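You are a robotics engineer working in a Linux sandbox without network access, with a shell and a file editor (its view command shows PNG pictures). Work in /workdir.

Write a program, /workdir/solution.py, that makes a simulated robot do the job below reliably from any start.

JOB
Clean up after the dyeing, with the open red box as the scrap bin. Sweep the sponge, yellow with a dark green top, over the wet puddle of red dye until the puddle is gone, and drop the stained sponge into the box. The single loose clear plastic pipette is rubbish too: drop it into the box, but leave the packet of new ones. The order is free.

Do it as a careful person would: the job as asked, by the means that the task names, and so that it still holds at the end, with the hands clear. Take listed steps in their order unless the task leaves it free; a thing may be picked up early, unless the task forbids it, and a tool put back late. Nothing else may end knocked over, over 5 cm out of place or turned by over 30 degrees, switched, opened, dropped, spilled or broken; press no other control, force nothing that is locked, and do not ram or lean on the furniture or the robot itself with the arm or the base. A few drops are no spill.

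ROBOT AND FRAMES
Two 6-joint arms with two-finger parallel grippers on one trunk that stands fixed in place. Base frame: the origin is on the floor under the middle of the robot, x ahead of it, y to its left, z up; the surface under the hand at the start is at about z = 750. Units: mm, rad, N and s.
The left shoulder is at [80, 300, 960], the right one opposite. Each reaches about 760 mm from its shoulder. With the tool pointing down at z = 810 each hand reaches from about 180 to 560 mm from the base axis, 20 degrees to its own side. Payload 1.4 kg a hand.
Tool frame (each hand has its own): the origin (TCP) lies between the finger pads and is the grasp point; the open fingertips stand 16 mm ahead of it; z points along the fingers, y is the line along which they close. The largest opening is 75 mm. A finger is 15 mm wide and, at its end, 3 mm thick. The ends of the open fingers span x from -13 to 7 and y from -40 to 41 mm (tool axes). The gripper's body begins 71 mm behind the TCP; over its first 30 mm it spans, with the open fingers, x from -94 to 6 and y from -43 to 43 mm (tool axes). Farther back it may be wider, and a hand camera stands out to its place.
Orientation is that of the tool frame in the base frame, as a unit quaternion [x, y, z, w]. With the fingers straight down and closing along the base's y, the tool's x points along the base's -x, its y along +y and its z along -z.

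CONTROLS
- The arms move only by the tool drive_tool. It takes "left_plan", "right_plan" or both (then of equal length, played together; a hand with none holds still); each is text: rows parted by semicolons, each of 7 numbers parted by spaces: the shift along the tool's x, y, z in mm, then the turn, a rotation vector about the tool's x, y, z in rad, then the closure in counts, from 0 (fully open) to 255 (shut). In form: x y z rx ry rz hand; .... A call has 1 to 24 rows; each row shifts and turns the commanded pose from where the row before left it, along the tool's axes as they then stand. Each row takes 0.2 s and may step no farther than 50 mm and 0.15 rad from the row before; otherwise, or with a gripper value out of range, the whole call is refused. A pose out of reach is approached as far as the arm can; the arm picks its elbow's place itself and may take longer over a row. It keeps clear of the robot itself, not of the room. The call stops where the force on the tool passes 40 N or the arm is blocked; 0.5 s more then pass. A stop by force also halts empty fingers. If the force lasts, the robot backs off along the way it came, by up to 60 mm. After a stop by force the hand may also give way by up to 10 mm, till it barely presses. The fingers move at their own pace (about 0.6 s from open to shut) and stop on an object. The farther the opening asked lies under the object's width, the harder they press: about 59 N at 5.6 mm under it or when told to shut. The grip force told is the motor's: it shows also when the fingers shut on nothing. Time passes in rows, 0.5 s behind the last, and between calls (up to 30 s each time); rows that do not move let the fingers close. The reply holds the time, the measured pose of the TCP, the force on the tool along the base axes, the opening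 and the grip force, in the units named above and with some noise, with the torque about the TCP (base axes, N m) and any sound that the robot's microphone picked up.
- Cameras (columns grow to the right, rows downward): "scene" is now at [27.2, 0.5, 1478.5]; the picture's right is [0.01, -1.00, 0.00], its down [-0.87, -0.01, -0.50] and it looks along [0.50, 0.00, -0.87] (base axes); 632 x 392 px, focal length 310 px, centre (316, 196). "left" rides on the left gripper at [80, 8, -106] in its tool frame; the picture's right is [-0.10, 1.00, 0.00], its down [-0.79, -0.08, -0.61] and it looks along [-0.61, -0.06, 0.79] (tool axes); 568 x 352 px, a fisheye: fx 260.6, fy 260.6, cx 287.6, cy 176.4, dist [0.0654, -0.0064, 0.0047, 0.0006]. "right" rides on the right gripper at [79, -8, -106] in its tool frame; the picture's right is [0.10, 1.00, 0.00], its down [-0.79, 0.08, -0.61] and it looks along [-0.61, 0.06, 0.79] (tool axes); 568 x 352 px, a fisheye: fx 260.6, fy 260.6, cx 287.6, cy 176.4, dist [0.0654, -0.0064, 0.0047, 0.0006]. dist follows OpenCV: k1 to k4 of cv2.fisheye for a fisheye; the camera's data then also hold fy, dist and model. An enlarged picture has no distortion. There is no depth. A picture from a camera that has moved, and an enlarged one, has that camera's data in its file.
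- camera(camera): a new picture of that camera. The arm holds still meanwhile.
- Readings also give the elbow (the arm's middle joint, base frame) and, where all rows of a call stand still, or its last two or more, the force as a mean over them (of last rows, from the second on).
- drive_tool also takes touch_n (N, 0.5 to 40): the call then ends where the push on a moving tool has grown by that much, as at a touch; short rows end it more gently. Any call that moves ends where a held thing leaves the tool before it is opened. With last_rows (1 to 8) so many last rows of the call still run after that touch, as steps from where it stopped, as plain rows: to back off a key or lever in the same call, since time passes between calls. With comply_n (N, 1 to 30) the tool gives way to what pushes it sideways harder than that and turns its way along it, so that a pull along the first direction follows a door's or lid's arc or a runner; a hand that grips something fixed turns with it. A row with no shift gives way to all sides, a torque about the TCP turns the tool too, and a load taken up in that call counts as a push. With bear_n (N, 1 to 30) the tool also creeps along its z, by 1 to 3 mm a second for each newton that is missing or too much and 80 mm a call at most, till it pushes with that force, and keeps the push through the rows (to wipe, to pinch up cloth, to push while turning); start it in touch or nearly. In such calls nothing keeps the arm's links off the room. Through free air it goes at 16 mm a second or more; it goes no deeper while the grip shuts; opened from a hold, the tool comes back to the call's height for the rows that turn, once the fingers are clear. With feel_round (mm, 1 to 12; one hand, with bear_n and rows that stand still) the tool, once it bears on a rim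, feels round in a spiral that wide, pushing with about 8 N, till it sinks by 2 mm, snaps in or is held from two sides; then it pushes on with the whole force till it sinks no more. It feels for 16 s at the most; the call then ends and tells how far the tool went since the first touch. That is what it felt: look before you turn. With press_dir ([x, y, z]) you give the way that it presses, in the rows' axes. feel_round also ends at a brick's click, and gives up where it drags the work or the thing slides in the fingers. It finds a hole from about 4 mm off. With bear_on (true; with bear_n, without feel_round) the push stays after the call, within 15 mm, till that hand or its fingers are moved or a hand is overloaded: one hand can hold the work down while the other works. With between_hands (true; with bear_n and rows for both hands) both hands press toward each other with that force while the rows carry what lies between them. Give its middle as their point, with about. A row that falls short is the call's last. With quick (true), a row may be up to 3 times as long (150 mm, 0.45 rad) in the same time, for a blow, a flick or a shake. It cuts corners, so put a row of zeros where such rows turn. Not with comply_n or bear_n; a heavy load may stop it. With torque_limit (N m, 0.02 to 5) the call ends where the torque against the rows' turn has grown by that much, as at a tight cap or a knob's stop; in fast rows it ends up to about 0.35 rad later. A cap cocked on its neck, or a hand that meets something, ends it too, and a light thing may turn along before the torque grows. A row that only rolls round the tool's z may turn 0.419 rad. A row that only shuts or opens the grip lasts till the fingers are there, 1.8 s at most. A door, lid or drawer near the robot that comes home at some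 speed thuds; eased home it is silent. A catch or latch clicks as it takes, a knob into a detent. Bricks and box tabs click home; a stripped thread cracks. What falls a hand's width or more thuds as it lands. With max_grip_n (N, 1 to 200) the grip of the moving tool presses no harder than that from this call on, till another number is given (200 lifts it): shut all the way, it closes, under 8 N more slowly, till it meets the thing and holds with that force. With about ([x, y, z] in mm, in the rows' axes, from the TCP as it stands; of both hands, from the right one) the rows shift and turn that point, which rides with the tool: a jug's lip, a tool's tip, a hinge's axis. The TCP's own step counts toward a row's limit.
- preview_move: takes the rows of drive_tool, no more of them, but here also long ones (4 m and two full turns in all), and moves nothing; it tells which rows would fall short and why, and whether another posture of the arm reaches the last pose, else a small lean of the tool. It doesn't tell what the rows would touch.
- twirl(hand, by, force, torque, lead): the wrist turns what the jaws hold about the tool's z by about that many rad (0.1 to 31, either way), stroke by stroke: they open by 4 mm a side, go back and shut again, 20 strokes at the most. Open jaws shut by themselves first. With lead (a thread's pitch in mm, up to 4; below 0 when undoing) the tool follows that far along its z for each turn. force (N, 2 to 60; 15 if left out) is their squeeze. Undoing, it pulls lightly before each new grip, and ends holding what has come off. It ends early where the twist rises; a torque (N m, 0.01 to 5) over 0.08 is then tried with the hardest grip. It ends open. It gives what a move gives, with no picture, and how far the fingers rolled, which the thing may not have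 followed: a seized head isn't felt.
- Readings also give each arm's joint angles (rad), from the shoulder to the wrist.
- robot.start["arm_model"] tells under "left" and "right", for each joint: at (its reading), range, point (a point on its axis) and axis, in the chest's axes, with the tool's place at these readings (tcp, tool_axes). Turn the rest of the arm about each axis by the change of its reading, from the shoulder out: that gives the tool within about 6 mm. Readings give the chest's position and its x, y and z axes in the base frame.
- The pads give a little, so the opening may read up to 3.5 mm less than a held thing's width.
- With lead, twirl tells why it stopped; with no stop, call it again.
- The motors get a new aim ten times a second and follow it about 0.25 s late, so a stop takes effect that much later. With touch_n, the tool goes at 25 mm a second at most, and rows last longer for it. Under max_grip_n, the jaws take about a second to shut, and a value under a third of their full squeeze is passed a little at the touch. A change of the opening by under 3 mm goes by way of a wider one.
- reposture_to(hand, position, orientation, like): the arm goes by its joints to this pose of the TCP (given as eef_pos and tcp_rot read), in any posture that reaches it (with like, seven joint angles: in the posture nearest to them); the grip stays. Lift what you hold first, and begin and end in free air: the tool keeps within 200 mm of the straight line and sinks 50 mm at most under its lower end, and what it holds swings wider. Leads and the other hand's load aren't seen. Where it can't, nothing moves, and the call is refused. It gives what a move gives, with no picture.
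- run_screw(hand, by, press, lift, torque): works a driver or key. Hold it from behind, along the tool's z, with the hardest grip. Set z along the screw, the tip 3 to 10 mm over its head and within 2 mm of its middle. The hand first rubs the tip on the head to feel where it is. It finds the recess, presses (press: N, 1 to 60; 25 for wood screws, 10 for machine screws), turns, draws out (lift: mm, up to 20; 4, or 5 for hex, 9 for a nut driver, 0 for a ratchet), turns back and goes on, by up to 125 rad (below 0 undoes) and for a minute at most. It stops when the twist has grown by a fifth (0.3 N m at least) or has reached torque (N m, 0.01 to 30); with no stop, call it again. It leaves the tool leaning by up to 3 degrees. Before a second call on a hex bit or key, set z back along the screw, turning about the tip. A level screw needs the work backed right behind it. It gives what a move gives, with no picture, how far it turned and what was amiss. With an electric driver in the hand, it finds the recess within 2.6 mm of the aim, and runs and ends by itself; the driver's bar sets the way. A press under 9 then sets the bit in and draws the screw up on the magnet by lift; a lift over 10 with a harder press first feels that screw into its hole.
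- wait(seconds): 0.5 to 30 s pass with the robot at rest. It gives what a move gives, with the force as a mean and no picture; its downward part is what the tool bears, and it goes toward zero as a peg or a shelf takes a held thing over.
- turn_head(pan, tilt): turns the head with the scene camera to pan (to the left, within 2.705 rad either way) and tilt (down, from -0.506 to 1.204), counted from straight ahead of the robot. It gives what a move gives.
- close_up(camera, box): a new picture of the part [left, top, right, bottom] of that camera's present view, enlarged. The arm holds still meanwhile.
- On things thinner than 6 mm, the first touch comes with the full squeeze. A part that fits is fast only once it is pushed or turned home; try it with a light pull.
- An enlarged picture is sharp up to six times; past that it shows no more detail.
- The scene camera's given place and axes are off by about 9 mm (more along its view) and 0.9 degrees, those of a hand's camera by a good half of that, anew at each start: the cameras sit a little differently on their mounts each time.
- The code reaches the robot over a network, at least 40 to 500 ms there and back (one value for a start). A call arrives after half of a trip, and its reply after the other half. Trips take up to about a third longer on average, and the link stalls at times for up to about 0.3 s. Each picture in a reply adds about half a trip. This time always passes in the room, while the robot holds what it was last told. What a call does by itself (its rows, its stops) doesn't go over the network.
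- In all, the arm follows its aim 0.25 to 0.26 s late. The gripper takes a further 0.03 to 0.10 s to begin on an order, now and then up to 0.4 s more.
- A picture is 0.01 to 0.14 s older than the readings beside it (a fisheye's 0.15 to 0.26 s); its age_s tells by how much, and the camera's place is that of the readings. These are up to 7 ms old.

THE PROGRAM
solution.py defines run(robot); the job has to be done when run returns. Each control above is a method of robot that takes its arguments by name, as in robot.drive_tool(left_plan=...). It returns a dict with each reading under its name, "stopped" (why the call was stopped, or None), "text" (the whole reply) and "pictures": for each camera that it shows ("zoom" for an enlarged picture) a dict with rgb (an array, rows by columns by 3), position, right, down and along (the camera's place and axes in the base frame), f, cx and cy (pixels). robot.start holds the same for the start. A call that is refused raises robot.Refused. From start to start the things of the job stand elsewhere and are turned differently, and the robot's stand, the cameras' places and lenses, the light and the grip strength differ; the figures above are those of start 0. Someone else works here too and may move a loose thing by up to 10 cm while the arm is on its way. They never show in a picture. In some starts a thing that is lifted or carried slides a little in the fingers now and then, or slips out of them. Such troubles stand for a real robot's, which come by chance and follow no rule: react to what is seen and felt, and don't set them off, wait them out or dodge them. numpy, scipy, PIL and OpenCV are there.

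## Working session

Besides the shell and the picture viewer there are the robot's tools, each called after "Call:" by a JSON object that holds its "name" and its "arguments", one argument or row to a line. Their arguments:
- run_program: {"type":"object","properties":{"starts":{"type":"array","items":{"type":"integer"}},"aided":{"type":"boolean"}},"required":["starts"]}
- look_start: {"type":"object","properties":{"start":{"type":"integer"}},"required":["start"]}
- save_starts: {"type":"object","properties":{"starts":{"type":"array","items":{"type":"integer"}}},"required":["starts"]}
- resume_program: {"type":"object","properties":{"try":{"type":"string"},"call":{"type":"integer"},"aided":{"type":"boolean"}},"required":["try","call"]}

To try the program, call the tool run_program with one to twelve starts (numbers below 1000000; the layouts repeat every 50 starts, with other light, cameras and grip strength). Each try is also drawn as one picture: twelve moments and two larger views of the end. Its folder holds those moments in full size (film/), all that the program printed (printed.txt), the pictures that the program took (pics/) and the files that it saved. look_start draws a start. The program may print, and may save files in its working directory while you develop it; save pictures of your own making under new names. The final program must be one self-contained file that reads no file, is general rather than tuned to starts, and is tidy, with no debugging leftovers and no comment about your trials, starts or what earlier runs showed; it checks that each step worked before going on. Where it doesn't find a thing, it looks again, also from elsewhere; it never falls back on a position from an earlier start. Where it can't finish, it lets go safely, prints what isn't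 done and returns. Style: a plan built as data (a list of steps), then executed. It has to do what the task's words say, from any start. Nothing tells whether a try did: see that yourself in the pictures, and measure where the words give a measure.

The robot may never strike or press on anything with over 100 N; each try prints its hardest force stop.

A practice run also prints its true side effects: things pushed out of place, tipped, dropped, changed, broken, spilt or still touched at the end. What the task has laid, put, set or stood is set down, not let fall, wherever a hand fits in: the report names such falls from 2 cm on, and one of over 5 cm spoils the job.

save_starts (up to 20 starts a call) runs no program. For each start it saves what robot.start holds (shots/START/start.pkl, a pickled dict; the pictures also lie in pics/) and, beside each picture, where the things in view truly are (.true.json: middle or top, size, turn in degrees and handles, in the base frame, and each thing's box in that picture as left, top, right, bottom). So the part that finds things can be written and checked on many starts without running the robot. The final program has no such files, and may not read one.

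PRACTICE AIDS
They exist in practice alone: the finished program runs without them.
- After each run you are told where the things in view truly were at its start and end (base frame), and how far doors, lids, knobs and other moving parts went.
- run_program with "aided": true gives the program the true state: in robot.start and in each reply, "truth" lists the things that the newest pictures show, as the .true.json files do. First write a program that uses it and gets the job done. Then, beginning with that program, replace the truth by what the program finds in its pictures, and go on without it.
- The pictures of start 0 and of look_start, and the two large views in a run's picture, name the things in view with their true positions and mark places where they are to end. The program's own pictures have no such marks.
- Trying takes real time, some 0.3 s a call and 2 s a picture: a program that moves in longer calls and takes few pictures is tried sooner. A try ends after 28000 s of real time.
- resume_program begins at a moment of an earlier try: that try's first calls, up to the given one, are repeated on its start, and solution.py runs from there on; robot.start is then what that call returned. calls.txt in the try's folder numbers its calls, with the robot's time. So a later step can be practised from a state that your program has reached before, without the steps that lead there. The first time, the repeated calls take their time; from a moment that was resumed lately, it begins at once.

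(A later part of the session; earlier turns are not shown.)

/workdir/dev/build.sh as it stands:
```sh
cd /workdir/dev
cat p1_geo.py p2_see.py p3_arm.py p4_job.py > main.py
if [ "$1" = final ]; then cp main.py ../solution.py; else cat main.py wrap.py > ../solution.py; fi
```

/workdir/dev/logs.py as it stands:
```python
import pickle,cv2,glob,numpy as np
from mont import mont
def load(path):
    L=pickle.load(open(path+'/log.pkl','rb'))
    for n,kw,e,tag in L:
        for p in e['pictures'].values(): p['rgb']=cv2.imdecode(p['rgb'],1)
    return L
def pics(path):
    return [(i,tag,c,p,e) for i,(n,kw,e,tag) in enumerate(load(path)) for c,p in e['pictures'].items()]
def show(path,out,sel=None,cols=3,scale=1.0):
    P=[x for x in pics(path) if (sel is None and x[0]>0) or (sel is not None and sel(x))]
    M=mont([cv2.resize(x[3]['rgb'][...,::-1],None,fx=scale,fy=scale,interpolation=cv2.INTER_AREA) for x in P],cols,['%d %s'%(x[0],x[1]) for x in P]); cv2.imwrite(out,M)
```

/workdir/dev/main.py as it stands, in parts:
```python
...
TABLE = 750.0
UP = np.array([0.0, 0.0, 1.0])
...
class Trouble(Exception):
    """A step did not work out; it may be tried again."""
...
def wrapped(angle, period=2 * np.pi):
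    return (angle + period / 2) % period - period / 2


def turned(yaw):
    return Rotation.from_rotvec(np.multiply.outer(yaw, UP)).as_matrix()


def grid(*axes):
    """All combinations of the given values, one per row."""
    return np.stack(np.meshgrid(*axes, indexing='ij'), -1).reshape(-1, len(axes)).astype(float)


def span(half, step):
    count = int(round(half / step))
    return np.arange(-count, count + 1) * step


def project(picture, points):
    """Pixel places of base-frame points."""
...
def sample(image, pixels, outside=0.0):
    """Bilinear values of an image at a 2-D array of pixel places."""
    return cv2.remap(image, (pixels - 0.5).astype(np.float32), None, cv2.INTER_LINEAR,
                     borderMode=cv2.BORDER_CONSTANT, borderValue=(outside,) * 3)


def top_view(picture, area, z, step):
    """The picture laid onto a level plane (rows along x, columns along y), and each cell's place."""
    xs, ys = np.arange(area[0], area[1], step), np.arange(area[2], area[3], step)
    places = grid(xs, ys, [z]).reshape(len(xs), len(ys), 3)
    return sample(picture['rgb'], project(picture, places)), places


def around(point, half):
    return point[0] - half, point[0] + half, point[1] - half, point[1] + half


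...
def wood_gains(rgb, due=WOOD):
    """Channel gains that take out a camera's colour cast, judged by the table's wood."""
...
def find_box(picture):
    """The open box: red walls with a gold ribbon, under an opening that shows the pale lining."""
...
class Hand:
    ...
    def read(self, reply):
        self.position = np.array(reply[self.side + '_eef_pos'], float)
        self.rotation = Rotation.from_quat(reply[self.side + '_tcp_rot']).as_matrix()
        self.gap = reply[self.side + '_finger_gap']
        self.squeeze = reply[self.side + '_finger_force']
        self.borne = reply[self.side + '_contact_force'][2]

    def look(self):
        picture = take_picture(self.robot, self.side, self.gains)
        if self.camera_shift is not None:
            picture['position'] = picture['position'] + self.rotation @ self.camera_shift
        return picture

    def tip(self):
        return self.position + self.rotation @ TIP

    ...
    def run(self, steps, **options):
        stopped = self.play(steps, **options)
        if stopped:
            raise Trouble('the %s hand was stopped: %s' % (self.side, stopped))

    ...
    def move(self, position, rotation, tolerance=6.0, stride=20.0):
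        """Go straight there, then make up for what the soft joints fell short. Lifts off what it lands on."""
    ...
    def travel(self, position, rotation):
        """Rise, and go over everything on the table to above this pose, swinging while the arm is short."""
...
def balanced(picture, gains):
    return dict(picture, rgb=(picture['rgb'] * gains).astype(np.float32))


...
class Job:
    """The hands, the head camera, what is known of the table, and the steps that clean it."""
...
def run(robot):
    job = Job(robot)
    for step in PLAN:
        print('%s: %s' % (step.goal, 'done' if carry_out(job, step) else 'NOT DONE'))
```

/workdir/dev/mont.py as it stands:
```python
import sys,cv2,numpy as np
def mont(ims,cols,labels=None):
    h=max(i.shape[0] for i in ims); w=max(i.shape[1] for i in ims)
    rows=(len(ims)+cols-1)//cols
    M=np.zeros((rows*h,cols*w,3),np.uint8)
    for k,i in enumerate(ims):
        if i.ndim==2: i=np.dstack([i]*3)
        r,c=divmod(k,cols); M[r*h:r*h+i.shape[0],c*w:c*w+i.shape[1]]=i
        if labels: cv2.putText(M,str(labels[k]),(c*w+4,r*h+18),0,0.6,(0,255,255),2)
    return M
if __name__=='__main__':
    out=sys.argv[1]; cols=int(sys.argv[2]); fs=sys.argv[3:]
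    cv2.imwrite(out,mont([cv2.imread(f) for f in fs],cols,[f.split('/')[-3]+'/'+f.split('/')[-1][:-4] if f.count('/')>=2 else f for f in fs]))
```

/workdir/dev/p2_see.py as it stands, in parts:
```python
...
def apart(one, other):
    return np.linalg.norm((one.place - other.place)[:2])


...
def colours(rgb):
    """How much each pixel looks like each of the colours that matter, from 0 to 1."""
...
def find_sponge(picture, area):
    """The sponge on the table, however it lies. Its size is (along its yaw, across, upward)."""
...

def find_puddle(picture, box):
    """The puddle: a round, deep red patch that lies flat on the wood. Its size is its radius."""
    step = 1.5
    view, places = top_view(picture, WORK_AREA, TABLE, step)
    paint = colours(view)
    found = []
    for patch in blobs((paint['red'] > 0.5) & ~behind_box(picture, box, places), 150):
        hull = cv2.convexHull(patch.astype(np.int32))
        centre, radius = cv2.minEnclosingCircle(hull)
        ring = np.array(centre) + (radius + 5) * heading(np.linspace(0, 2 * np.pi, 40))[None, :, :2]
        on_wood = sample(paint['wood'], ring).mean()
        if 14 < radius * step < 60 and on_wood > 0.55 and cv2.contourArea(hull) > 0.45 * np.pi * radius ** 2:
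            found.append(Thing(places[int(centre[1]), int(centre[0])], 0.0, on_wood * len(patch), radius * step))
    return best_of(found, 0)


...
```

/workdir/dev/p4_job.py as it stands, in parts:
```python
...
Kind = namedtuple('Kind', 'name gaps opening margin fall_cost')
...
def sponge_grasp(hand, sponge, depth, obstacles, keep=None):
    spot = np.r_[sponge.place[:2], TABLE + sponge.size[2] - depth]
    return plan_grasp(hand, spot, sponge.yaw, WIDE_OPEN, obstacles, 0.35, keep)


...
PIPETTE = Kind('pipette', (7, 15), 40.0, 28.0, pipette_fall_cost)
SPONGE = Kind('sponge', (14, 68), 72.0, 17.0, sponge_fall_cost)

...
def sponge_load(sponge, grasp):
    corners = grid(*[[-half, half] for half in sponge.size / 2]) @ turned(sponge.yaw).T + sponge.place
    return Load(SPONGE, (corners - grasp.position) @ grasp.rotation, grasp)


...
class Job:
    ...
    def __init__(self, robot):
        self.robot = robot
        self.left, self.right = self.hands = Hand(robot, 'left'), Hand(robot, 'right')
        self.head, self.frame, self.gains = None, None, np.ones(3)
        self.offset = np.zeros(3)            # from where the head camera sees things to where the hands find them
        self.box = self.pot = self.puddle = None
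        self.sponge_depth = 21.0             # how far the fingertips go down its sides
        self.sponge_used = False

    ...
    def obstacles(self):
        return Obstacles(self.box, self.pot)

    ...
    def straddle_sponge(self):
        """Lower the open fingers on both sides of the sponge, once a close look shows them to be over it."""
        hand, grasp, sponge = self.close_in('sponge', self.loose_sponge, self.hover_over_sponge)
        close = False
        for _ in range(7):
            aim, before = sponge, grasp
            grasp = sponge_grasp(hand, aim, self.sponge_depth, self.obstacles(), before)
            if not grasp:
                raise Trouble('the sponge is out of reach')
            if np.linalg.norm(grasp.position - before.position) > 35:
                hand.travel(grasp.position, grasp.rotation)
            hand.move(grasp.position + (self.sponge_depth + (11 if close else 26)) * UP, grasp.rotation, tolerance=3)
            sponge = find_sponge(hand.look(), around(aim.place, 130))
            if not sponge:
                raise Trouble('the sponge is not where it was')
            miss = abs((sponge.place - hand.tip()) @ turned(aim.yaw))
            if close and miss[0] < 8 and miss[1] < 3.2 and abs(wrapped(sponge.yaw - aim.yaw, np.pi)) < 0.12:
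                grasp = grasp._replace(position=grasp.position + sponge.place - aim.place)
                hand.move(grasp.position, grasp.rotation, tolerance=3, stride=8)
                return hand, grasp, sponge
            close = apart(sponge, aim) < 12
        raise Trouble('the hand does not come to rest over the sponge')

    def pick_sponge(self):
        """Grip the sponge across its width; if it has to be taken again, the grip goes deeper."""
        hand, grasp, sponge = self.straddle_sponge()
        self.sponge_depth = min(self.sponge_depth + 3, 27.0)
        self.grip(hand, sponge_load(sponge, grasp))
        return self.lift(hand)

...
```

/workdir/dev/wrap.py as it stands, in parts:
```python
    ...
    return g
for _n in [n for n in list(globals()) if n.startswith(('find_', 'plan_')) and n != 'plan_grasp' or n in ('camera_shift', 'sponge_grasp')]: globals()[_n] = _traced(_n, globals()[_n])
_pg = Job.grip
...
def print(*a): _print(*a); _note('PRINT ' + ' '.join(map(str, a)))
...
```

```bash
cd /workdir/dev && python - <<'E'
s=open('p2_see.py').read()
s=s.replace('''def find_puddle(picture, box):''','''def gauge_sponge(picture, sponge):
    """The sponge as seen from close above: its edges tell its middle, and its seeming width how far off it is."""
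    paint = colours(picture['rgb'])
    across, top = span(sponge.size[1] / 2 + 15, 0.5), UP * (sponge.size[2] / 2 - 1)
    strip = grid(span(12, 2), across, [0]).reshape(-1, len(across), 3) @ turned(sponge.yaw).T + sponge.place + top
    cover = sample(paint['green'] + paint['yellow'], project(picture, strip)).mean(0) + 1e-6
    sight = cover @ strip.mean(0) / cover.sum() - picture['position']
    scale = np.clip((sponge.size[1] + 1) / (0.5 * cover.sum()), 0.85, 1.08)
    return sponge._replace(place=picture['position'] + scale * sight - top)


def find_puddle(picture, box):''')
open('p2_see.py','w').write(s)
s=open('p4_job.py').read()
s=s.replace("    spot = np.r_[sponge.place[:2], TABLE + sponge.size[2] - depth]\n","    spot = sponge.place + UP * (sponge.size[2] / 2 - depth)\n")
s=s.replace("SPONGE = Kind('sponge', (14, 68)","SPONGE = Kind('sponge', (10, 68)")
s=s.replace("""    corners = grid(*[[-half, half] for half in sponge.size / 2]) @ turned(sponge.yaw).T + sponge.place
""","""    middle = np.r_[sponge.place[:2], TABLE + sponge.size[2] / 2]
    corners = grid(*[[-half, half] for half in sponge.size / 2]) @ turned(sponge.yaw).T + middle
""")
s=s.replace("self.sponge_depth = 21.0  ","self.sponge_depth = 23.0  ").replace("min(self.sponge_depth + 3, 27.0)","min(self.sponge_depth + 2, 27.0)")
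old=s[s.index("        close = False\n        for _ in range(7):"):s.index("                grasp = grasp._replace(position=grasp.position + sponge.place - aim.place)")]
new='''        close = False
        for _ in range(9):
            aim, before = sponge, grasp
            grasp = sponge_grasp(hand, aim, self.sponge_depth, self.obstacles(), before)
            if not grasp:
                raise Trouble('the sponge is out of reach')
            if np.linalg.norm(grasp.position - before.position) > 35:
                hand.travel(grasp.position, grasp.rotation)
            hand.move(grasp.position + (self.sponge_depth + (8 if close else 26)) * UP, grasp.rotation, tolerance=3)
            picture = hand.look()
            sponge = find_sponge(picture, around(aim.place, 130))
            if not sponge:
                raise Trouble('the sponge is not where it was')
            sponge = gauge_sponge(picture, sponge)
            miss = abs((sponge.place - hand.tip()) @ turned(aim.yaw))
            if close and miss[0] < 10 and miss[1] < 2.5 and abs(wrapped(sponge.yaw - aim.yaw, np.pi)) < 0.15:
'''
s=s.replace(old,new).replace("close = apart(sponge, aim) < 12","close = apart(sponge, aim) < 15")
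open('p4_job.py','w').write(s)
s=open('wrap.py').read()
s=s.replace("n in ('camera_shift', 'sponge_grasp')","n in ('camera_shift', 'sponge_grasp', 'gauge_sponge')"); open('wrap.py','w').write(s)
E
sh build.sh; ls t_*.py; ls ../shots | wc -l
```

```text
t_arm.py
t_drift.py
t_drift2.py
t_drop.py
t_gain.py
t_gain2.py
t_gain3.py
t_gain4.py
t_gain5.py
t_grip.py
t_left.py
t_pip.py
t_pip0.py
t_pip1.py
t_plan.py
t_pot.py
t_rub.py
t_see.py
t_show.py
t_sp.py
t_sp2.py
t_sp3.py
t_sp4.py
t_st.py
t_st0.py
t_tip.py
t_v.py
t_wipe.py
72
```

```bash
cd /workdir/dev && cat p1_geo.py p2_see.bak30 > old_see.py && cat > t_cmp.py <<'E'
import sys,glob,pickle
from logs import *
import main as N, old_see as O
from multiprocessing import Pool
def one(run):
    L=pickle.load(open(run+'/log.pkl','rb')); tr=open(run+'/trace.txt').read().splitlines(); g=None; out=[]; nb=0
    def pic(j):
        p=dict(L[j][2]['pictures']['zoom']); p['rgb']=cv2.imdecode(p['rgb'],1); return p
    j0=[i for i,l in enumerate(L) if l[0]=='close_up'][0]
    g=N.wood_gains(N.top_view(N.balanced(pic(j0),np.ones(3)),N.Job.BIN_AREA,750,3.0)[0],N.STEEP_WOOD)
    for l in tr:
        j=int(l.split()[0])
        if 'zoom' not in L[j][2]['pictures']: continue
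        if ' find_sponge ' in l: p=N.balanced(pic(j),g); out.append((run[8:],j,'sp',O.find_sponge(p,N.WORK_AREA),N.find_sponge(p,N.WORK_AREA)))
        if ' find_box ' in l and ('box_has_moved' in L[j][3] or not nb): nb=1; p=N.balanced(pic(j),g); out.append((run[8:],j,'box',O.find_box(p),N.find_box(p)))
    return [(a,b,c,*[x and tuple(x) for x in (d,e)]) for a,b,c,d,e in out]
if __name__=='__main__':
    cv2.setNumThreads(1)
    R=sum(Pool(2).map(one,sorted(glob.glob('../runs/02[89]_*')+glob.glob('../runs/030_*'))),[])
    pickle.dump(R,open('cmp.pkl','wb'))
    for k in ('sp','box'):
        d=[(np.linalg.norm(o[0]-n[0]),n[2]-o[2],n[2]) for r,j,c,o,n in R if c==k and o and n]; print(k,len(d),np.percentile(d,[0,5,50,95,100],axis=0).round(2))
    for r,j,c,o,n in R:
        if bool(o)!=bool(n) or o and np.linalg.norm(o[0]-n[0])>4: print(r,j,c,o and (o[0].round(),round(o[2],2)),n and (n[0].round(),round(n[2],2),n[3]))
E
time OMP_NUM_THREADS=1 python t_cmp.py
```

```text
sp 70 [[ 8.000e-02 -3.000e-02  6.200e-01]
 [ 1.900e-01  0.000e+00  6.400e-01]
 [ 6.600e-01  2.000e-02  9.100e-01]
 [ 1.817e+01  6.000e-02  9.600e-01]
 [ 3.122e+01  7.000e-02  9.700e-01]]
box 88 [[ 0.   -0.    0.6 ]
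 [ 0.    0.    0.66]
 [ 0.    0.    0.84]
 [ 0.78  0.02  0.91]
 [ 2.35  0.03  0.94]]
028_start150 151 sp (array([623., -88., 795.]), 0.64) (array([633., -89., 766.]), 0.66, array([90., 60., 32.]))
028_start151 154 sp None (array([ 684., -122.,  766.]), 0.63, array([90., 60., 32.]))
028_start151 155 sp None (array([ 683., -124.,  766.]), 0.6, array([90., 60., 32.]))
028_start152 202 sp (array([ 603., -211.,  795.]), 0.61) (array([ 614., -213.,  766.]), 0.67, array([90., 60., 32.]))
028_start152 203 sp (array([ 604., -212.,  795.]), 0.6) (array([ 615., -213.,  766.]), 0.65, array([90., 60., 32.]))
028_start161 154 sp (array([683., -85., 795.]), 0.63) (array([693., -87., 766.]), 0.65, array([90., 60., 32.]))
029_start174 122 sp None (array([ 689., -142.,  766.]), 0.59, array([90., 60., 32.]))
029_start178 134 sp None (array([ 690., -120.,  780.]), 0.64, array([90., 32., 60.]))
029_start178 135 sp None (array([ 690., -121.,  780.]), 0.63, array([90., 32., 60.]))
029_start179 173 sp None (array([ 695., -115.,  780.]), 0.62, array([90., 32., 60.]))
030_start154 200 sp None (array([ 581., -100.,  766.]), 0.6, array([90., 60., 32.]))
030_start155 133 sp None (array([ 660., -116.,  795.]), 0.59, array([60., 32., 90.]))
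030_start155 134 sp None (array([ 660., -116.,  795.]), 0.59, array([60., 32., 90.]))
030_start173 163 sp None (array([584., -83., 795.]), 0.6, array([60., 32., 90.]))
030_start173 164 sp None (array([586., -86., 795.]), 0.59, array([60., 32., 90.]))
030_start179 156 sp None (array([ 723., -134.,  766.]), 0.64, array([90., 60., 32.]))
real	1m46.479s
user	2m50.949s
sys	0m24.248s
```

Call:
{"name": "run_program", "arguments": {
  "starts": [160,167,172,117,114,13,177,180,183,184],
  "aided": true
}}

```text
start 160: the program ran to its end; ended at 233 s after 129 calls; force stops 0; side effects: none; picture: runs/032_start160/film.png
truly, at the start (base frame, mm): sponge middle [432.0, -89.0, 766.0]; gift box middle [565.0, -149.0, 798.0], turned 91.0 degrees; pipette middle [494.0, 162.0, 758.0], turned 33.0 degrees; spice mould middle [425.0, 325.0, 760.0], turned -90.0 degrees; square glass middle [510.0, 251.0, 780.0], turned -93.0 degrees; paper cup middle [542.0, 339.0, 796.0], turned 108.0 degrees; place mat middle [477.0, 199.0, 751.0], turned -90.0 degrees; wooden wick holder middle [498.0, 185.0, 752.0], turned 38.0 degrees; long candle wick middle [582.0, 234.0, 757.0], turned -85.0 degrees; melting pot middle [488.0, 68.0, 773.0], turned -89.0 degrees; short candle wick middle [680.0, -354.0, 756.0], turned 0.0 degrees; short candle wick middle [680.0, -380.0, 756.0], turned 3.0 degrees; paper towel middle [421.0, 594.0, 751.0], its own corners [[312.0, 483.0, 754.0], [528.0, 481.0, 753.0], [530.0, 706.0, 757.0], [314.0, 708.0, 754.0]], 100% lying open; paper towel middle [431.0, 605.0, 750.0], its own corners [[371.0, 462.0, 750.0], [577.0, 552.0, 750.0], [491.0, 749.0, 752.0], [285.0, 659.0, 748.0]], 100% lying open; leaf mould middle [708.0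, 315.0, 755.0], turned -50.0 degrees; christmas mould middle [704.0, 367.0, 778.0], turned -104.0 degrees
truly, at the end (base frame, mm): sponge middle [553.0, -150.0, 777.0]; gift box middle [565.0, -149.0, 798.0], turned 91.0 degrees; pipette middle [565.0, -141.0, 761.0], turned -40.0 degrees; spice mould middle [426.0, 322.0, 760.0], turned -90.0 degrees; paper towel middle [421.0, 594.0, 751.0], its own corners [[312.0, 483.0, 754.0], [528.0, 481.0, 753.0], [530.0, 706.0, 757.0], [314.0, 708.0, 754.0]], 100% lying open; paper towel middle [431.0, 605.0, 750.0], its own corners [[371.0, 462.0, 750.0], [577.0, 552.0, 750.0], [491.0, 749.0, 752.0], [285.0, 659.0, 748.0]], 100% lying open; paper cup middle [542.0, 336.0, 796.0], turned 108.0 degrees; fragrance bottle cap middle [567.0, 401.0, 806.0], turned -98.0 degrees; fragrance bottle middle [567.0, 401.0, 780.0], turned -98.0 degrees; square glass middle [511.0, 248.0, 780.0], turned -92.0 degrees; place mat middle [479.0, 196.0, 751.0], turned -90.0 degrees; wooden wick holder middle [500.0, 182.0, 752.0], turned 39.0 degrees; long candle wick middle [584.0, 232.0, 757.0], turned -84.0 degrees; short candle wick middle [680.0, -405.0, 756.0], turned 6.0 degrees; candle tin middle [650.0, -580.0, 773.0], turned -90.0 degrees; short candle wick middle [680.0, -380.0, 756.0], turned 3.0 degrees
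find the box: done
drop the pipette into the box: done
move the hands clear: done
wipe up the puddle: done
drop the sponge into the box: done
move the hands clear: done

start 167: the program ran to its end; ended at 354 s after 173 calls; force stops 0; side effects: none; picture: runs/032_start167/film.png
truly, at the start (base frame, mm): sponge middle [344.0, -70.0, 766.0]; gift box middle [639.0, -62.0, 798.0], turned -47.0 degrees; pipette middle [494.0, 262.0, 758.0], turned 33.0 degrees; place mat middle [477.0, 299.0, 751.0], turned -90.0 degrees; square glass middle [510.0, 351.0, 780.0], turned -93.0 degrees; wooden wick holder middle [498.0, 285.0, 752.0], turned 38.0 degrees; spice mould middle [425.0, 425.0, 760.0], turned -90.0 degrees; melting pot middle [488.0, 168.0, 773.0], turned -89.0 degrees; paper cup middle [542.0, 439.0, 796.0], turned 108.0 degrees; long candle wick middle [582.0, 334.0, 757.0], turned -85.0 degrees; fragrance bottle cap middle [567.0, 504.0, 806.0], turned -98.0 degrees; fragrance bottle middle [567.0, 504.0, 780.0], turned -98.0 degrees; short candle wick middle [680.0, -305.0, 756.0], turned 6.0 degrees; short candle wick middle [680.0, -280.0, 756.0], turned 3.0 degrees; short candle wick middle [680.0, -254.0, 756.0], turned 0.0 degrees; taper candle middle [713.0, 247.0, 962.0], turned -90.0 degrees
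truly, at the end (base frame, mm): sponge middle [650.0, -77.0, 777.0]; gift box middle [637.0, -65.0, 798.0], turned -48.0 degrees; pipette middle [644.0, -68.0, 761.0], turned 0.0 degrees; spice mould middle [429.0, 418.0, 760.0], turned -90.0 degrees; paper cup middle [546.0, 433.0, 796.0], turned 108.0 degrees; square glass middle [514.0, 345.0, 780.0], turned -92.0 degrees; place mat middle [482.0, 293.0, 751.0], turned -90.0 degrees; fragrance bottle cap middle [570.0, 499.0, 806.0], turned -98.0 degrees; paper towel middle [421.0, 694.0, 751.0], its own corners [[312.0, 583.0, 754.0], [528.0, 581.0, 753.0], [530.0, 806.0, 757.0], [314.0, 808.0, 754.0]], 100% lying open; fragrance bottle middle [570.0, 499.0, 780.0], turned -98.0 degrees; wooden wick holder middle [501.0, 279.0, 752.0], turned 36.0 degrees; paper towel middle [431.0, 705.0, 750.0], its own corners [[371.0, 562.0, 750.0], [577.0, 652.0, 750.0], [491.0, 849.0, 752.0], [285.0, 759.0, 748.0]], 100% lying open; long candle wick middle [587.0, 328.0, 757.0], turned -84.0 degrees; melting pot middle [494.0, 162.0, 773.0], turned -88.0 degrees; candle tin middle [650.0, -480.0, 773.0], turned -90.0 degrees; candle tin middle [645.0, -570.0, 773.0], turned -90.0 degrees
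find the box: done
drop the pipette into the box: the pipette is not where it was
drop the pipette into the box: done
move the hands clear: done
wipe up the puddle: done
drop the sponge into the box: done
move the hands clear: done

start 172: the program ran to its end; ended at 1129 s after 363 calls; force stops 0; side effects: none; picture: runs/032_start172/film.png
truly, at the start (base frame, mm): sponge middle [577.0, -32.0, 766.0]; gift box middle [758.0, -71.0, 798.0], turned 66.0 degrees; pipette middle [594.0, 262.0, 758.0], turned 33.0 degrees; spice mould middle [525.0, 425.0, 760.0], turned -90.0 degrees; place mat middle [577.0, 299.0, 751.0], turned -90.0 degrees; wooden wick holder middle [598.0, 285.0, 752.0], turned 38.0 degrees; square glass middle [610.0, 351.0, 780.0], turned -93.0 degrees; melting pot middle [588.0, 168.0, 773.0], turned -89.0 degrees; paper cup middle [642.0, 439.0, 796.0], turned 108.0 degrees; long candle wick middle [682.0, 334.0, 757.0], turned -85.0 degrees; short candle wick middle [780.0, -305.0, 756.0], turned 6.0 degrees; short candle wick middle [780.0, -280.0, 756.0], turned 3.0 degrees; short candle wick middle [780.0, -254.0, 756.0], turned 0.0 degrees; candle tin middle [750.0, -480.0, 773.0], turned -90.0 degrees; wooden wick holder middle [790.0, -365.0, 751.0], turned -2.0 degrees; taper candle middle [813.0, 247.0, 962.0], turned -90.0 degrees
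truly, at the end (base frame, mm): sponge middle [764.0, -62.0, 801.0]; gift box middle [758.0, -71.0, 798.0], turned 66.0 degrees; pipette middle [611.0, 216.0, 757.0], turned 32.0 degrees; spice mould middle [526.0, 424.0, 760.0], turned -90.0 degrees; place mat middle [579.0, 298.0, 751.0], turned -90.0 degrees; square glass middle [611.0, 349.0, 780.0], turned -93.0 degrees; paper cup middle [643.0, 437.0, 796.0], turned 108.0 degrees; paper towel middle [521.0, 694.0, 751.0], its own corners [[412.0, 583.0, 754.0], [628.0, 581.0, 753.0], [630.0, 806.0, 757.0], [414.0, 808.0, 754.0]], 100% lying open; wooden wick holder middle [600.0, 284.0, 752.0], turned 38.0 degrees; paper towel middle [531.0, 705.0, 750.0], its own corners [[471.0, 562.0, 750.0], [677.0, 652.0, 750.0], [591.0, 849.0, 752.0], [385.0, 759.0, 748.0]], 100% lying open; fragrance bottle cap middle [668.0, 503.0, 806.0], turned -98.0 degrees; fragrance bottle middle [668.0, 503.0, 780.0], turned -98.0 degrees
find the box: done
drop the pipette into the box: the pipette is not where it was
drop the pipette into the box: the pipette is not to be seen
drop the pipette into the box: the pipette is not to be seen
drop the pipette into the box: the pipette is not to be seen
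drop the pipette into the box: the pipette is not to be seen
drop the pipette into the box: the pipette is not to be seen
drop the pipette into the box: the pipette is not to be seen
drop the pipette into the box: the pipette is not to be seen
drop the pipette into the box: NOT DONE
move the hands clear: done
wipe up the puddle: the sponge slips as it is lifted
wipe up the puddle: done
drop the sponge into the box: done
move the hands clear: done

start 117: the program ran to its end; ended at 297 s after 172 calls; force stops 0; side effects: none; picture: runs/032_start117/film.png
truly, at the start (base frame, mm): sponge middle [344.0, -70.0, 766.0]; gift box middle [639.0, -62.0, 798.0], turned -47.0 degrees; pipette middle [494.0, 262.0, 758.0], turned 33.0 degrees; place mat middle [477.0, 299.0, 751.0], turned -90.0 degrees; square glass middle [510.0, 351.0, 780.0], turned -93.0 degrees; wooden wick holder middle [498.0, 285.0, 752.0], turned 38.0 degrees; spice mould middle [425.0, 425.0, 760.0], turned -90.0 degrees; melting pot middle [488.0, 168.0, 773.0], turned -89.0 degrees; paper cup middle [542.0, 439.0, 796.0], turned 108.0 degrees; long candle wick middle [582.0, 334.0, 757.0], turned -85.0 degrees; fragrance bottle cap middle [567.0, 504.0, 806.0], turned -98.0 degrees; fragrance bottle middle [567.0, 504.0, 780.0], turned -98.0 degrees; short candle wick middle [680.0, -305.0, 756.0], turned 6.0 degrees; short candle wick middle [680.0, -280.0, 756.0], turned 3.0 degrees; short candle wick middle [680.0, -254.0, 756.0], turned 0.0 degrees; taper candle middle [713.0, 247.0, 962.0], turned -90.0 degrees
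truly, at the end (base frame, mm): sponge middle [640.0, -70.0, 778.0]; gift box middle [636.0, -65.0, 798.0], turned -48.0 degrees; pipette middle [644.0, -60.0, 761.0], turned -7.0 degrees; spice mould middle [426.0, 422.0, 760.0], turned -90.0 degrees; paper cup middle [543.0, 436.0, 796.0], turned 108.0 degrees; square glass middle [511.0, 348.0, 780.0], turned -92.0 degrees; place mat middle [479.0, 296.0, 751.0], turned -90.0 degrees; fragrance bottle cap middle [567.0, 501.0, 806.0], turned -98.0 degrees; paper towel middle [421.0, 694.0, 751.0], its own corners [[312.0, 583.0, 754.0], [528.0, 581.0, 753.0], [530.0, 806.0, 757.0], [314.0, 808.0, 754.0]], 100% lying open; fragrance bottle middle [567.0, 501.0, 780.0], turned -98.0 degrees; wooden wick holder middle [500.0, 282.0, 752.0], turned 39.0 degrees; paper towel middle [431.0, 705.0, 750.0], its own corners [[371.0, 562.0, 750.0], [577.0, 652.0, 750.0], [491.0, 849.0, 752.0], [285.0, 759.0, 748.0]], 100% lying open; long candle wick middle [584.0, 332.0, 757.0], turned -84.0 degrees; melting pot middle [491.0, 166.0, 773.0], turned -89.0 degrees; candle tin middle [650.0, -480.0, 773.0], turned -90.0 degrees; candle tin middle [645.0, -570.0, 773.0], turned -90.0 degrees
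find the box: done
drop the pipette into the box: done
move the hands clear: done
wipe up the puddle: done
drop the sponge into the box: done
move the hands clear: done

start 114: the program ran to its end; ended at 312 s after 173 calls; force stops 0; side effects: none; picture: runs/032_start114/film.png
truly, at the start (base frame, mm): sponge middle [393.0, -5.0, 766.0]; gift box middle [662.0, -32.0, 798.0], turned -24.0 degrees; pipette middle [544.0, 262.0, 758.0], turned 33.0 degrees; place mat middle [527.0, 299.0, 751.0], turned -90.0 degrees; spice mould middle [475.0, 425.0, 760.0], turned -90.0 degrees; wooden wick holder middle [548.0, 285.0, 752.0], turned 38.0 degrees; square glass middle [560.0, 351.0, 780.0], turned -93.0 degrees; melting pot middle [538.0, 168.0, 773.0], turned -89.0 degrees; paper cup middle [592.0, 439.0, 796.0], turned 108.0 degrees; long candle wick middle [632.0, 334.0, 757.0], turned -85.0 degrees; fragrance bottle cap middle [617.0, 504.0, 806.0], turned -98.0 degrees; fragrance bottle middle [617.0, 504.0, 780.0], turned -98.0 degrees; short candle wick middle [730.0, -305.0, 756.0], turned 6.0 degrees; short candle wick middle [730.0, -280.0, 756.0], turned 3.0 degrees; short candle wick middle [730.0, -254.0, 756.0], turned 0.0 degrees; candle tin middle [700.0, -480.0, 773.0], turned -90.0 degrees
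truly, at the end (base frame, mm): sponge middle [651.0, -38.0, 793.0]; gift box middle [662.0, -32.0, 798.0], turned -24.0 degrees; pipette middle [663.0, -36.0, 761.0], turned -68.0 degrees; spice mould middle [476.0, 422.0, 760.0], turned -90.0 degrees; square glass middle [561.0, 348.0, 780.0], turned -92.0 degrees; paper cup middle [593.0, 436.0, 796.0], turned 108.0 degrees; place mat middle [529.0, 296.0, 751.0], turned -90.0 degrees; paper towel middle [471.0, 694.0, 751.0], its own corners [[362.0, 583.0, 754.0], [578.0, 581.0, 753.0], [580.0, 806.0, 757.0], [364.0, 808.0, 754.0]], 100% lying open; wooden wick holder middle [550.0, 282.0, 752.0], turned 39.0 degrees; fragrance bottle cap middle [618.0, 501.0, 806.0], turned -98.0 degrees; paper towel middle [481.0, 705.0, 750.0], its own corners [[421.0, 562.0, 750.0], [627.0, 652.0, 750.0], [541.0, 849.0, 752.0], [335.0, 759.0, 748.0]], 100% lying open; fragrance bottle middle [618.0, 501.0, 780.0], turned -98.0 degrees; long candle wick middle [634.0, 331.0, 757.0], turned -84.0 degrees; melting pot middle [541.0, 166.0, 773.0], turned -89.0 degrees
find the box: done
drop the pipette into the box: done
move the hands clear: done
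wipe up the puddle: done
drop the sponge into the box: done
move the hands clear: done

start 13: the program ran to its end; ended at 277 s after 143 calls; force stops 0; side effects: none; picture: runs/032_start13/film.png
truly, at the start (base frame, mm): sponge middle [512.0, -36.0, 766.0]; gift box middle [730.0, -37.0, 798.0], turned 105.0 degrees; pipette middle [594.0, 262.0, 758.0], turned 33.0 degrees; spice mould middle [525.0, 425.0, 760.0], turned -90.0 degrees; place mat middle [577.0, 299.0, 751.0], turned -90.0 degrees; wooden wick holder middle [598.0, 285.0, 752.0], turned 38.0 degrees; square glass middle [610.0, 351.0, 780.0], turned -93.0 degrees; melting pot middle [588.0, 168.0, 773.0], turned -89.0 degrees; paper cup middle [642.0, 439.0, 796.0], turned 108.0 degrees; long candle wick middle [682.0, 334.0, 757.0], turned -85.0 degrees; short candle wick middle [780.0, -305.0, 756.0], turned 6.0 degrees; short candle wick middle [780.0, -280.0, 756.0], turned 3.0 degrees; short candle wick middle [780.0, -254.0, 756.0], turned 0.0 degrees; candle tin middle [750.0, -480.0, 773.0], turned -90.0 degrees; wooden wick holder middle [790.0, -365.0, 751.0], turned -2.0 degrees; taper candle middle [813.0, 247.0, 962.0], turned -90.0 degrees
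truly, at the end (base frame, mm): sponge middle [739.0, -49.0, 776.0]; gift box middle [731.0, -37.0, 798.0], turned 105.0 degrees; pipette middle [738.0, -34.0, 761.0], turned -33.0 degrees; spice mould middle [526.0, 421.0, 760.0], turned -90.0 degrees; square glass middle [611.0, 347.0, 780.0], turned -92.0 degrees; place mat middle [579.0, 295.0, 751.0], turned -90.0 degrees; paper cup middle [643.0, 436.0, 796.0], turned 108.0 degrees; paper towel middle [521.0, 694.0, 751.0], its own corners [[412.0, 583.0, 754.0], [628.0, 581.0, 753.0], [630.0, 806.0, 757.0], [414.0, 808.0, 754.0]], 100% lying open; wooden wick holder middle [601.0, 282.0, 752.0], turned 39.0 degrees; paper towel middle [531.0, 705.0, 750.0], its own corners [[471.0, 562.0, 750.0], [677.0, 652.0, 750.0], [591.0, 849.0, 752.0], [385.0, 759.0, 748.0]], 100% lying open; fragrance bottle cap middle [668.0, 500.0, 806.0], turned -98.0 degrees; fragrance bottle middle [668.0, 500.0, 780.0], turned -98.0 degrees
find the box: done
drop the pipette into the box: done
move the hands clear: done
wipe up the puddle: done
drop the sponge into the box: done
move the hands clear: done

start 177: the program ran to its end; ended at 282 s after 142 calls; force stops 0; side effects: none; picture: runs/032_start177/film.png
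truly, at the start (base frame, mm): sponge middle [422.0, -87.0, 766.0]; gift box middle [578.0, -112.0, 798.0], turned -95.0 degrees; pipette middle [494.0, 212.0, 758.0], turned 33.0 degrees; spice mould middle [425.0, 375.0, 760.0], turned -90.0 degrees; square glass middle [510.0, 301.0, 780.0], turned -93.0 degrees; place mat middle [477.0, 249.0, 751.0], turned -90.0 degrees; wooden wick holder middle [498.0, 235.0, 752.0], turned 38.0 degrees; paper cup middle [542.0, 389.0, 796.0], turned 108.0 degrees; long candle wick middle [582.0, 284.0, 757.0], turned -85.0 degrees; melting pot middle [488.0, 118.0, 773.0], turned -89.0 degrees; short candle wick middle [680.0, -304.0, 756.0], turned 0.0 degrees; short candle wick middle [680.0, -330.0, 756.0], turned 3.0 degrees; short candle wick middle [680.0, -355.0, 756.0], turned 6.0 degrees; taper candle middle [713.0, 197.0, 962.0], turned -90.0 degrees; leaf mould middle [708.0, 365.0, 755.0], turned -50.0 degrees; candlestick middle [713.0, 197.0, 818.0], turned -60.0 degrees
truly, at the end (base frame, mm): sponge middle [589.0, -108.0, 777.0]; gift box middle [578.0, -112.0, 798.0], turned -95.0 degrees; pipette middle [578.0, -121.0, 760.0], turned -44.0 degrees; spice mould middle [425.0, 374.0, 760.0], turned -90.0 degrees; paper towel middle [421.0, 644.0, 751.0], its own corners [[312.0, 533.0, 754.0], [528.0, 531.0, 753.0], [530.0, 756.0, 757.0], [314.0, 758.0, 754.0]], 100% lying open; paper cup middle [542.0, 388.0, 796.0], turned 108.0 degrees; paper towel middle [431.0, 655.0, 750.0], its own corners [[371.0, 512.0, 750.0], [577.0, 602.0, 750.0], [491.0, 799.0, 752.0], [285.0, 709.0, 748.0]], 100% lying open; fragrance bottle cap middle [567.0, 453.0, 806.0], turned -98.0 degrees; square glass middle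 [510.0, 300.0, 780.0], turned -92.0 degrees; fragrance bottle middle [567.0, 453.0, 780.0], turned -98.0 degrees; place mat middle [478.0, 248.0, 751.0], turned -90.0 degrees; wooden wick holder middle [499.0, 234.0, 752.0], turned 38.0 degrees; long candle wick middle [583.0, 283.0, 757.0], turned -85.0 degrees; candle tin middle [650.0, -530.0, 773.0], turned -90.0 degrees; melting pot middle [489.0, 119.0, 773.0], turned -89.0 degrees; short candle wick middle [680.0, -355.0, 756.0], turned 6.0 degrees
find the box: done
drop the pipette into the box: done
move the hands clear: done
wipe up the puddle: done
drop the sponge into the box: done
move the hands clear: done

start 180: the program ran to its end; ended at 357 s after 200 calls; force stops 0; side effects: none; picture: runs/032_start180/film.png
truly, at the start (base frame, mm): sponge middle [487.0, -74.0, 766.0]; gift box middle [700.0, -213.0, 798.0], turned 56.0 degrees; pipette middle [594.0, 162.0, 758.0], turned 33.0 degrees; spice mould middle [525.0, 325.0, 760.0], turned -90.0 degrees; square glass middle [610.0, 251.0, 780.0], turned -93.0 degrees; place mat middle [577.0, 199.0, 751.0], turned -90.0 degrees; paper cup middle [642.0, 339.0, 796.0], turned 108.0 degrees; wooden wick holder middle [598.0, 185.0, 752.0], turned 38.0 degrees; fragrance bottle cap middle [667.0, 404.0, 806.0], turned -98.0 degrees; fragrance bottle middle [667.0, 404.0, 780.0], turned -98.0 degrees; long candle wick middle [682.0, 234.0, 757.0], turned -85.0 degrees; melting pot middle [588.0, 68.0, 773.0], turned -89.0 degrees; paper towel middle [521.0, 594.0, 751.0], its own corners [[412.0, 483.0, 754.0], [628.0, 481.0, 753.0], [630.0, 706.0, 757.0], [414.0, 708.0, 754.0]], 100% lying open; paper towel middle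 [531.0, 605.0, 750.0], its own corners [[471.0, 462.0, 750.0], [677.0, 552.0, 750.0], [591.0, 749.0, 752.0], [385.0, 659.0, 748.0]], 100% lying open; leaf mould middle [808.0, 315.0, 755.0], turned -50.0 degrees; christmas mould middle [804.0, 367.0, 778.0], turned -104.0 degrees
truly, at the end (base frame, mm): sponge middle [682.0, -213.0, 796.0]; gift box middle [701.0, -212.0, 799.0], turned 56.0 degrees; pipette middle [725.0, -201.0, 805.0], turned 4.0 degrees; spice mould middle [526.0, 324.0, 760.0], turned -90.0 degrees; paper towel middle [521.0, 594.0, 751.0], its own corners [[412.0, 483.0, 754.0], [628.0, 481.0, 753.0], [630.0, 706.0, 757.0], [414.0, 708.0, 754.0]], 100% lying open; paper towel middle [531.0, 605.0, 750.0], its own corners [[471.0, 462.0, 750.0], [677.0, 552.0, 750.0], [591.0, 749.0, 752.0], [385.0, 659.0, 748.0]], 100% lying open; paper cup middle [643.0, 338.0, 796.0], turned 108.0 degrees; fragrance bottle cap middle [668.0, 403.0, 806.0], turned -98.0 degrees; square glass middle [611.0, 249.0, 780.0], turned -92.0 degrees; fragrance bottle middle [668.0, 403.0, 780.0], turned -98.0 degrees; place mat middle [579.0, 198.0, 751.0], turned -90.0 degrees
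find the box: done
drop the pipette into the box: done
move the hands clear: done
wipe up the puddle: done
drop the sponge into the box: done
move the hands clear: done

start 183: the program ran to its end; ended at 302 s after 143 calls; force stops 0; side effects: none; picture: runs/032_start183/film.png
truly, at the start (base frame, mm): sponge middle [331.0, -90.0, 766.0]; gift box middle [487.0, -79.0, 798.0], turned -4.0 degrees; pipette middle [494.0, 212.0, 758.0], turned 33.0 degrees; spice mould middle [425.0, 375.0, 760.0], turned -90.0 degrees; square glass middle [510.0, 301.0, 780.0], turned -93.0 degrees; place mat middle [477.0, 249.0, 751.0], turned -90.0 degrees; wooden wick holder middle [498.0, 235.0, 752.0], turned 38.0 degrees; paper cup middle [542.0, 389.0, 796.0], turned 108.0 degrees; long candle wick middle [582.0, 284.0, 757.0], turned -85.0 degrees; melting pot middle [488.0, 118.0, 773.0], turned -89.0 degrees; fragrance bottle cap middle [567.0, 454.0, 806.0], turned -98.0 degrees; fragrance bottle middle [567.0, 454.0, 780.0], turned -98.0 degrees; short candle wick middle [680.0, -304.0, 756.0], turned 0.0 degrees; short candle wick middle [680.0, -330.0, 756.0], turned 3.0 degrees; short candle wick middle [680.0, -355.0, 756.0], turned 6.0 degrees; taper candle middle [713.0, 197.0, 962.0], turned -90.0 degrees
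truly, at the end (base frame, mm): sponge middle [481.0, -76.0, 778.0]; gift box middle [487.0, -78.0, 798.0], turned -4.0 degrees; pipette middle [498.0, -79.0, 761.0], turned -55.0 degrees; spice mould middle [425.0, 374.0, 760.0], turned -90.0 degrees; paper towel middle [421.0, 644.0, 751.0], its own corners [[312.0, 533.0, 754.0], [528.0, 531.0, 753.0], [530.0, 756.0, 757.0], [314.0, 758.0, 754.0]], 100% lying open; paper cup middle [542.0, 388.0, 796.0], turned 108.0 degrees; paper towel middle [431.0, 655.0, 750.0], its own corners [[371.0, 512.0, 750.0], [577.0, 602.0, 750.0], [491.0, 799.0, 752.0], [285.0, 709.0, 748.0]], 100% lying open; fragrance bottle cap middle [567.0, 453.0, 806.0], turned -98.0 degrees; square glass middle [510.0, 300.0, 780.0], turned -92.0 degrees; fragrance bottle middle [567.0, 453.0, 780.0], turned -98.0 degrees; place mat middle [478.0, 248.0, 751.0], turned -90.0 degrees; wooden wick holder middle [499.0, 234.0, 752.0], turned 39.0 degrees; long candle wick middle [583.0, 283.0, 757.0], turned -85.0 degrees; candle tin middle [650.0, -530.0, 773.0], turned -90.0 degrees; melting pot middle [489.0, 117.0, 773.0], turned -89.0 degrees; short candle wick middle [680.0, -355.0, 756.0], turned 6.0 degrees
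find the box: done
drop the pipette into the box: done
move the hands clear: done
wipe up the puddle: done
drop the sponge into the box: done
move the hands clear: done

start 184: the program ran to its end; ended at 443 s after 211 calls; force stops 0; side effects: none; picture: runs/032_start184/film.png
truly, at the start (base frame, mm): sponge middle [468.0, -114.0, 766.0]; gift box middle [708.0, -136.0, 798.0], turned 61.0 degrees; pipette middle [594.0, 212.0, 758.0], turned 33.0 degrees; spice mould middle [525.0, 375.0, 760.0], turned -90.0 degrees; place mat middle [577.0, 249.0, 751.0], turned -90.0 degrees; square glass middle [610.0, 301.0, 780.0], turned -93.0 degrees; wooden wick holder middle [598.0, 235.0, 752.0], turned 38.0 degrees; paper cup middle [642.0, 389.0, 796.0], turned 108.0 degrees; melting pot middle [588.0, 118.0, 773.0], turned -89.0 degrees; long candle wick middle [682.0, 284.0, 757.0], turned -85.0 degrees; paper towel middle [521.0, 644.0, 751.0], its own corners [[412.0, 533.0, 754.0], [628.0, 531.0, 753.0], [630.0, 756.0, 757.0], [414.0, 758.0, 754.0]], 100% lying open; short candle wick middle [780.0, -355.0, 756.0], turned 6.0 degrees; paper towel middle [531.0, 655.0, 750.0], its own corners [[471.0, 512.0, 750.0], [677.0, 602.0, 750.0], [591.0, 799.0, 752.0], [385.0, 709.0, 748.0]], 100% lying open; wooden wick holder middle [790.0, -415.0, 751.0], turned -2.0 degrees; taper candle middle [813.0, 197.0, 962.0], turned -90.0 degrees; candle tin middle [750.0, -530.0, 773.0], turned -90.0 degrees
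truly, at the end (base frame, mm): sponge middle [706.0, -115.0, 790.0]; gift box middle [708.0, -136.0, 798.0], turned 61.0 degrees; pipette middle [718.0, -141.0, 757.0], turned 22.0 degrees; spice mould middle [526.0, 375.0, 760.0], turned -90.0 degrees; paper towel middle [521.0, 644.0, 751.0], its own corners [[412.0, 533.0, 754.0], [628.0, 531.0, 753.0], [630.0, 756.0, 757.0], [414.0, 758.0, 754.0]], 100% lying open; paper towel middle [531.0, 655.0, 750.0], its own corners [[471.0, 512.0, 750.0], [677.0, 602.0, 750.0], [591.0, 799.0, 752.0], [385.0, 709.0, 748.0]], 100% lying open; paper cup middle [643.0, 389.0, 796.0], turned 108.0 degrees; square glass middle [611.0, 301.0, 780.0], turned -92.0 degrees; place mat middle [579.0, 249.0, 751.0], turned -90.0 degrees; fragrance bottle cap middle [668.0, 454.0, 806.0], turned -98.0 degrees; fragrance bottle middle [668.0, 454.0, 780.0], turned -98.0 degrees; wooden wick holder middle [600.0, 235.0, 752.0], turned 38.0 degrees
find the box: done
drop the pipette into the box: the pipette is not where it was
drop the pipette into the box: done
move the hands clear: done
wipe up the puddle: done
drop the sponge into the box: done
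move the hands clear: done
```

```bash
cd /workdir/dev && python ev.py 032; sed -n 1,45p ../runs/032_start172/trace.txt | cut -c1-120; grep -n "gauge\|GRIP\|gap\|PRINT" ../runs/032_start172/trace.txt | tail -24 | cut -c1-120
```

```text
032_start13 stain 0.008 0.008 | gaps 31 26 26 | | swings 0 relay 0
032_start114 stain 0.188 0.021 0.016 | gaps 28 24 18 | 64:spo[-7 -4  8]@straddle 161:gif[1 2 3]@lower_in | swings 0 relay 0
032_start117 stain 0.074 0.007 0.007 | gaps 29 27 26 | | swings 0 relay 0
032_start160 stain 0.020 0.021 | gaps 29 28 28 | 123:pip[-5 10  0]@drop_in_ | swings 0 relay 0
032_start167 stain 0.013 0.014 | gaps 32 27 27 | 19:pip[  6 -29   0]@straddle 44:pip[-10  16   0]@pick_pip 163:gif[-2 -3  1]@lower_in | the pipette is not where it was swings 1 relay 0
032_start172 stain 0.177 0.008 0.008 | gaps 25 9 6 | 28:pip[ 15 -44   0]@straddle 229:spo[ 1 -1 -8]@set_down 236:spo[21 15 -1]@set_down 268:spo[6 4 1]@grip | the pipette is not where it was the pipette is not to be seen the pipette is not to be seen the pipette is not to be seen the pipette is not to be seen the pipette is not to be seen the pipette is not to be seen the pipette is not to be seen NOT DONE the sponge slips as it is lifted swings 1 relay 0
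032_start177 stain 0.006 0.007 | gaps 32 27 25 | | swings 0 relay 0
032_start180 stain 0.050 0.046 0.048 | gaps 29 25 25 | 67:pip[5 9 0]@grip | swings 0 relay 1
032_start183 stain 0.010 0.010 | gaps 31 26 26 | 36:pip[ 4 -6  0]@grip | swings 0 relay 0
032_start184 stain 0.002 0.002 | gaps 24 22 22 | 18:pip[  2 -29   0]@straddle 46:pip[-11  18   2]@pick_pip 66:pip[ 7 -9  0]@grip 76:pip[ 5 -3 -4]@set_down 141:spo[-6  4  7]@straddle 142:spo[-11   4   9]@straddle 143:spo[ 16 -16   0]@grip | the pipette is not where it was swings 1 relay 1
6 t7 camera_shift [-4.   3.5 -1. ]
9 t12 camera_shift [-3.3  0.7  2. ]
10 t12 find_box [732.1 -72.9 798.5] yaw 68 s 0.801 
10 t12 PRINT find the box: done
11 t12 find_box [732.5 -72.5 798.5] yaw 68 s 0.793 
12 t12 find_pot [598.1 158.1 750. ] yaw 1 s 0.564 
12 t12 find_pipette [570.2 250.7 756.3] yaw 34 s 0.912 
13 t12 find_pipette [569.8 250.4 756.3] yaw 34 s 0.925 
13 t12 plan_drop None
13 t12 TAKER left [514. 213. 764.] ypr[34. 27.  0.] cost 48 along -58
17 t36 find_pipette [610.9 254.8 756.3] yaw 29 s 0.665 
20 t43 find_box [732.4 -72.6 798.5] yaw 68 s 0.794 
21 t43 find_pot [598.1 158.1 750. ] yaw 1 s 0.561 
21 t43 find_pipette [570.2 250.7 756.3] yaw 34 s 0.907 
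22 t43 find_pipette [569.8 250.4 756.3] yaw 34 s 0.923 
22 t43 plan_drop None
22 t43 TAKER left [514. 213. 764.] ypr[34. 27.  0.] cost 48 along -58
26 t67 find_pipette [610.5 255.7 756.3] yaw 29 s 0.661 
30 t74 find_pipette None
30 t74 PRINT drop the pipette into the box: the pipette is not where it was
34 t84 find_box [772.9 -67.3 798.5] yaw 68 s 0.792 
35 t84 find_pot [638.3 163.6 750. ] yaw 1 s 0.530 
35 t84 find_pipette [625.  213.9 756.3] yaw 42 s 0.695 
36 t84 find_pipette [624.4 213.4 756.3] yaw 42 s 0.741 
36 t84 TAKER left [658. 250. 765.] ypr[ 42.  21. -18.] cost 132 along 57
40 t105 find_pipette [622.5 227.  756.3] yaw 36 s 0.491 
44 t113 find_pipette [615.2 225.9 756.3] yaw 36 s 0.639 
49 t120 find_pipette [618.2 223.8 756.3] yaw 36 s 0.674 
53 t126 find_pipette [618.7 223.2 756.3] yaw 36 s 0.691 
58 t138 plan_swing -0.5
60 t141 SWUNG at [621. 261. 774.] gap 0.0
68 t154 find_box [767.4 -57.4 798.5] yaw 68 s 0.794 
69 t154 find_pot [633.8 172.7 750. ] yaw 2 s 0.550 
69 t154 find_pipette None
70 t154 find_pot None
70 t154 find_pipette None
71 t154 find_pot None
71 t154 find_pipette [621.4 223.  756.3] yaw 34 s 0.652 
72 t154 find_pipette None
76 t187 find_pot [630.6 171.6 750. ] yaw 1 s 0.516 
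76 t187 find_pipette None
77 t187 find_pot None
77 t187 find_pipette None
78 t187 find_pot None
78 t187 find_pipette None
53:85 t220 PRINT drop the pipette into the box: the pipette is not to be seen
74:105 t323 PRINT drop the pipette into the box: the pipette is not to be seen
95:125 t399 PRINT drop the pipette into the box: the pipette is not to be seen
115:144 t465 PRINT drop the pipette into the box: the pipette is not to be seen
135:163 t562 PRINT drop the pipette into the box: the pipette is not to be seen
155:182 t667 PRINT drop the pipette into the box: the pipette is not to be seen
175:201 t772 PRINT drop the pipette into the box: the pipette is not to be seen
176:201 t772 PRINT drop the pipette into the box: NOT DONE
177:201 t772 PRINT move the hands clear: done
185:216 t827 gauge_sponge [577.3 -21.7 777.3] yaw 124 s 0.923 [90. 60. 32.]
188:219 t830 gauge_sponge [574.8 -19.2 777.6] yaw 123 s 0.922 [90. 60. 32.]
189:221 t835 GRIP right [568. -15. 784.] ypr[-56.  21.  15.] cost 60 along 0 at [568. -14. 787.]
190:222 t841    gap 24.6
191:225 t847 PRINT wipe up the puddle: the sponge slips as it is lifted
192:233 t861 LET GO sponge at [566. -15. 791.] gap 6.2 planned pts [573. -19. 773.]
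200:253 t895 gauge_sponge [605.9  10.1 778.4] yaw 134 s 0.912 [90. 60. 32.]
203:258 t902 gauge_sponge [603.3  12.9 779.9] yaw 135 s 0.910 [90. 60. 32.]
206:261 t905 gauge_sponge [601.7  12.9 778. ] yaw 138 s 0.901 [90. 60. 32.]
207:267 t915 GRIP right [592.  17. 781.] ypr[-45.  30.  21.] cost 88 along 0 at [593.  16. 785.]
208:268 t921    gap 27.5
219:349 t1101 PRINT wipe up the puddle: done
223:354 t1111 LET GO sponge at [750. -66. 911.] gap 11.1 planned pts [767. -61. 907.]
227:363 t1126 PRINT drop the sponge into the box: done
228:363 t1126 PRINT move the hands clear: done
```

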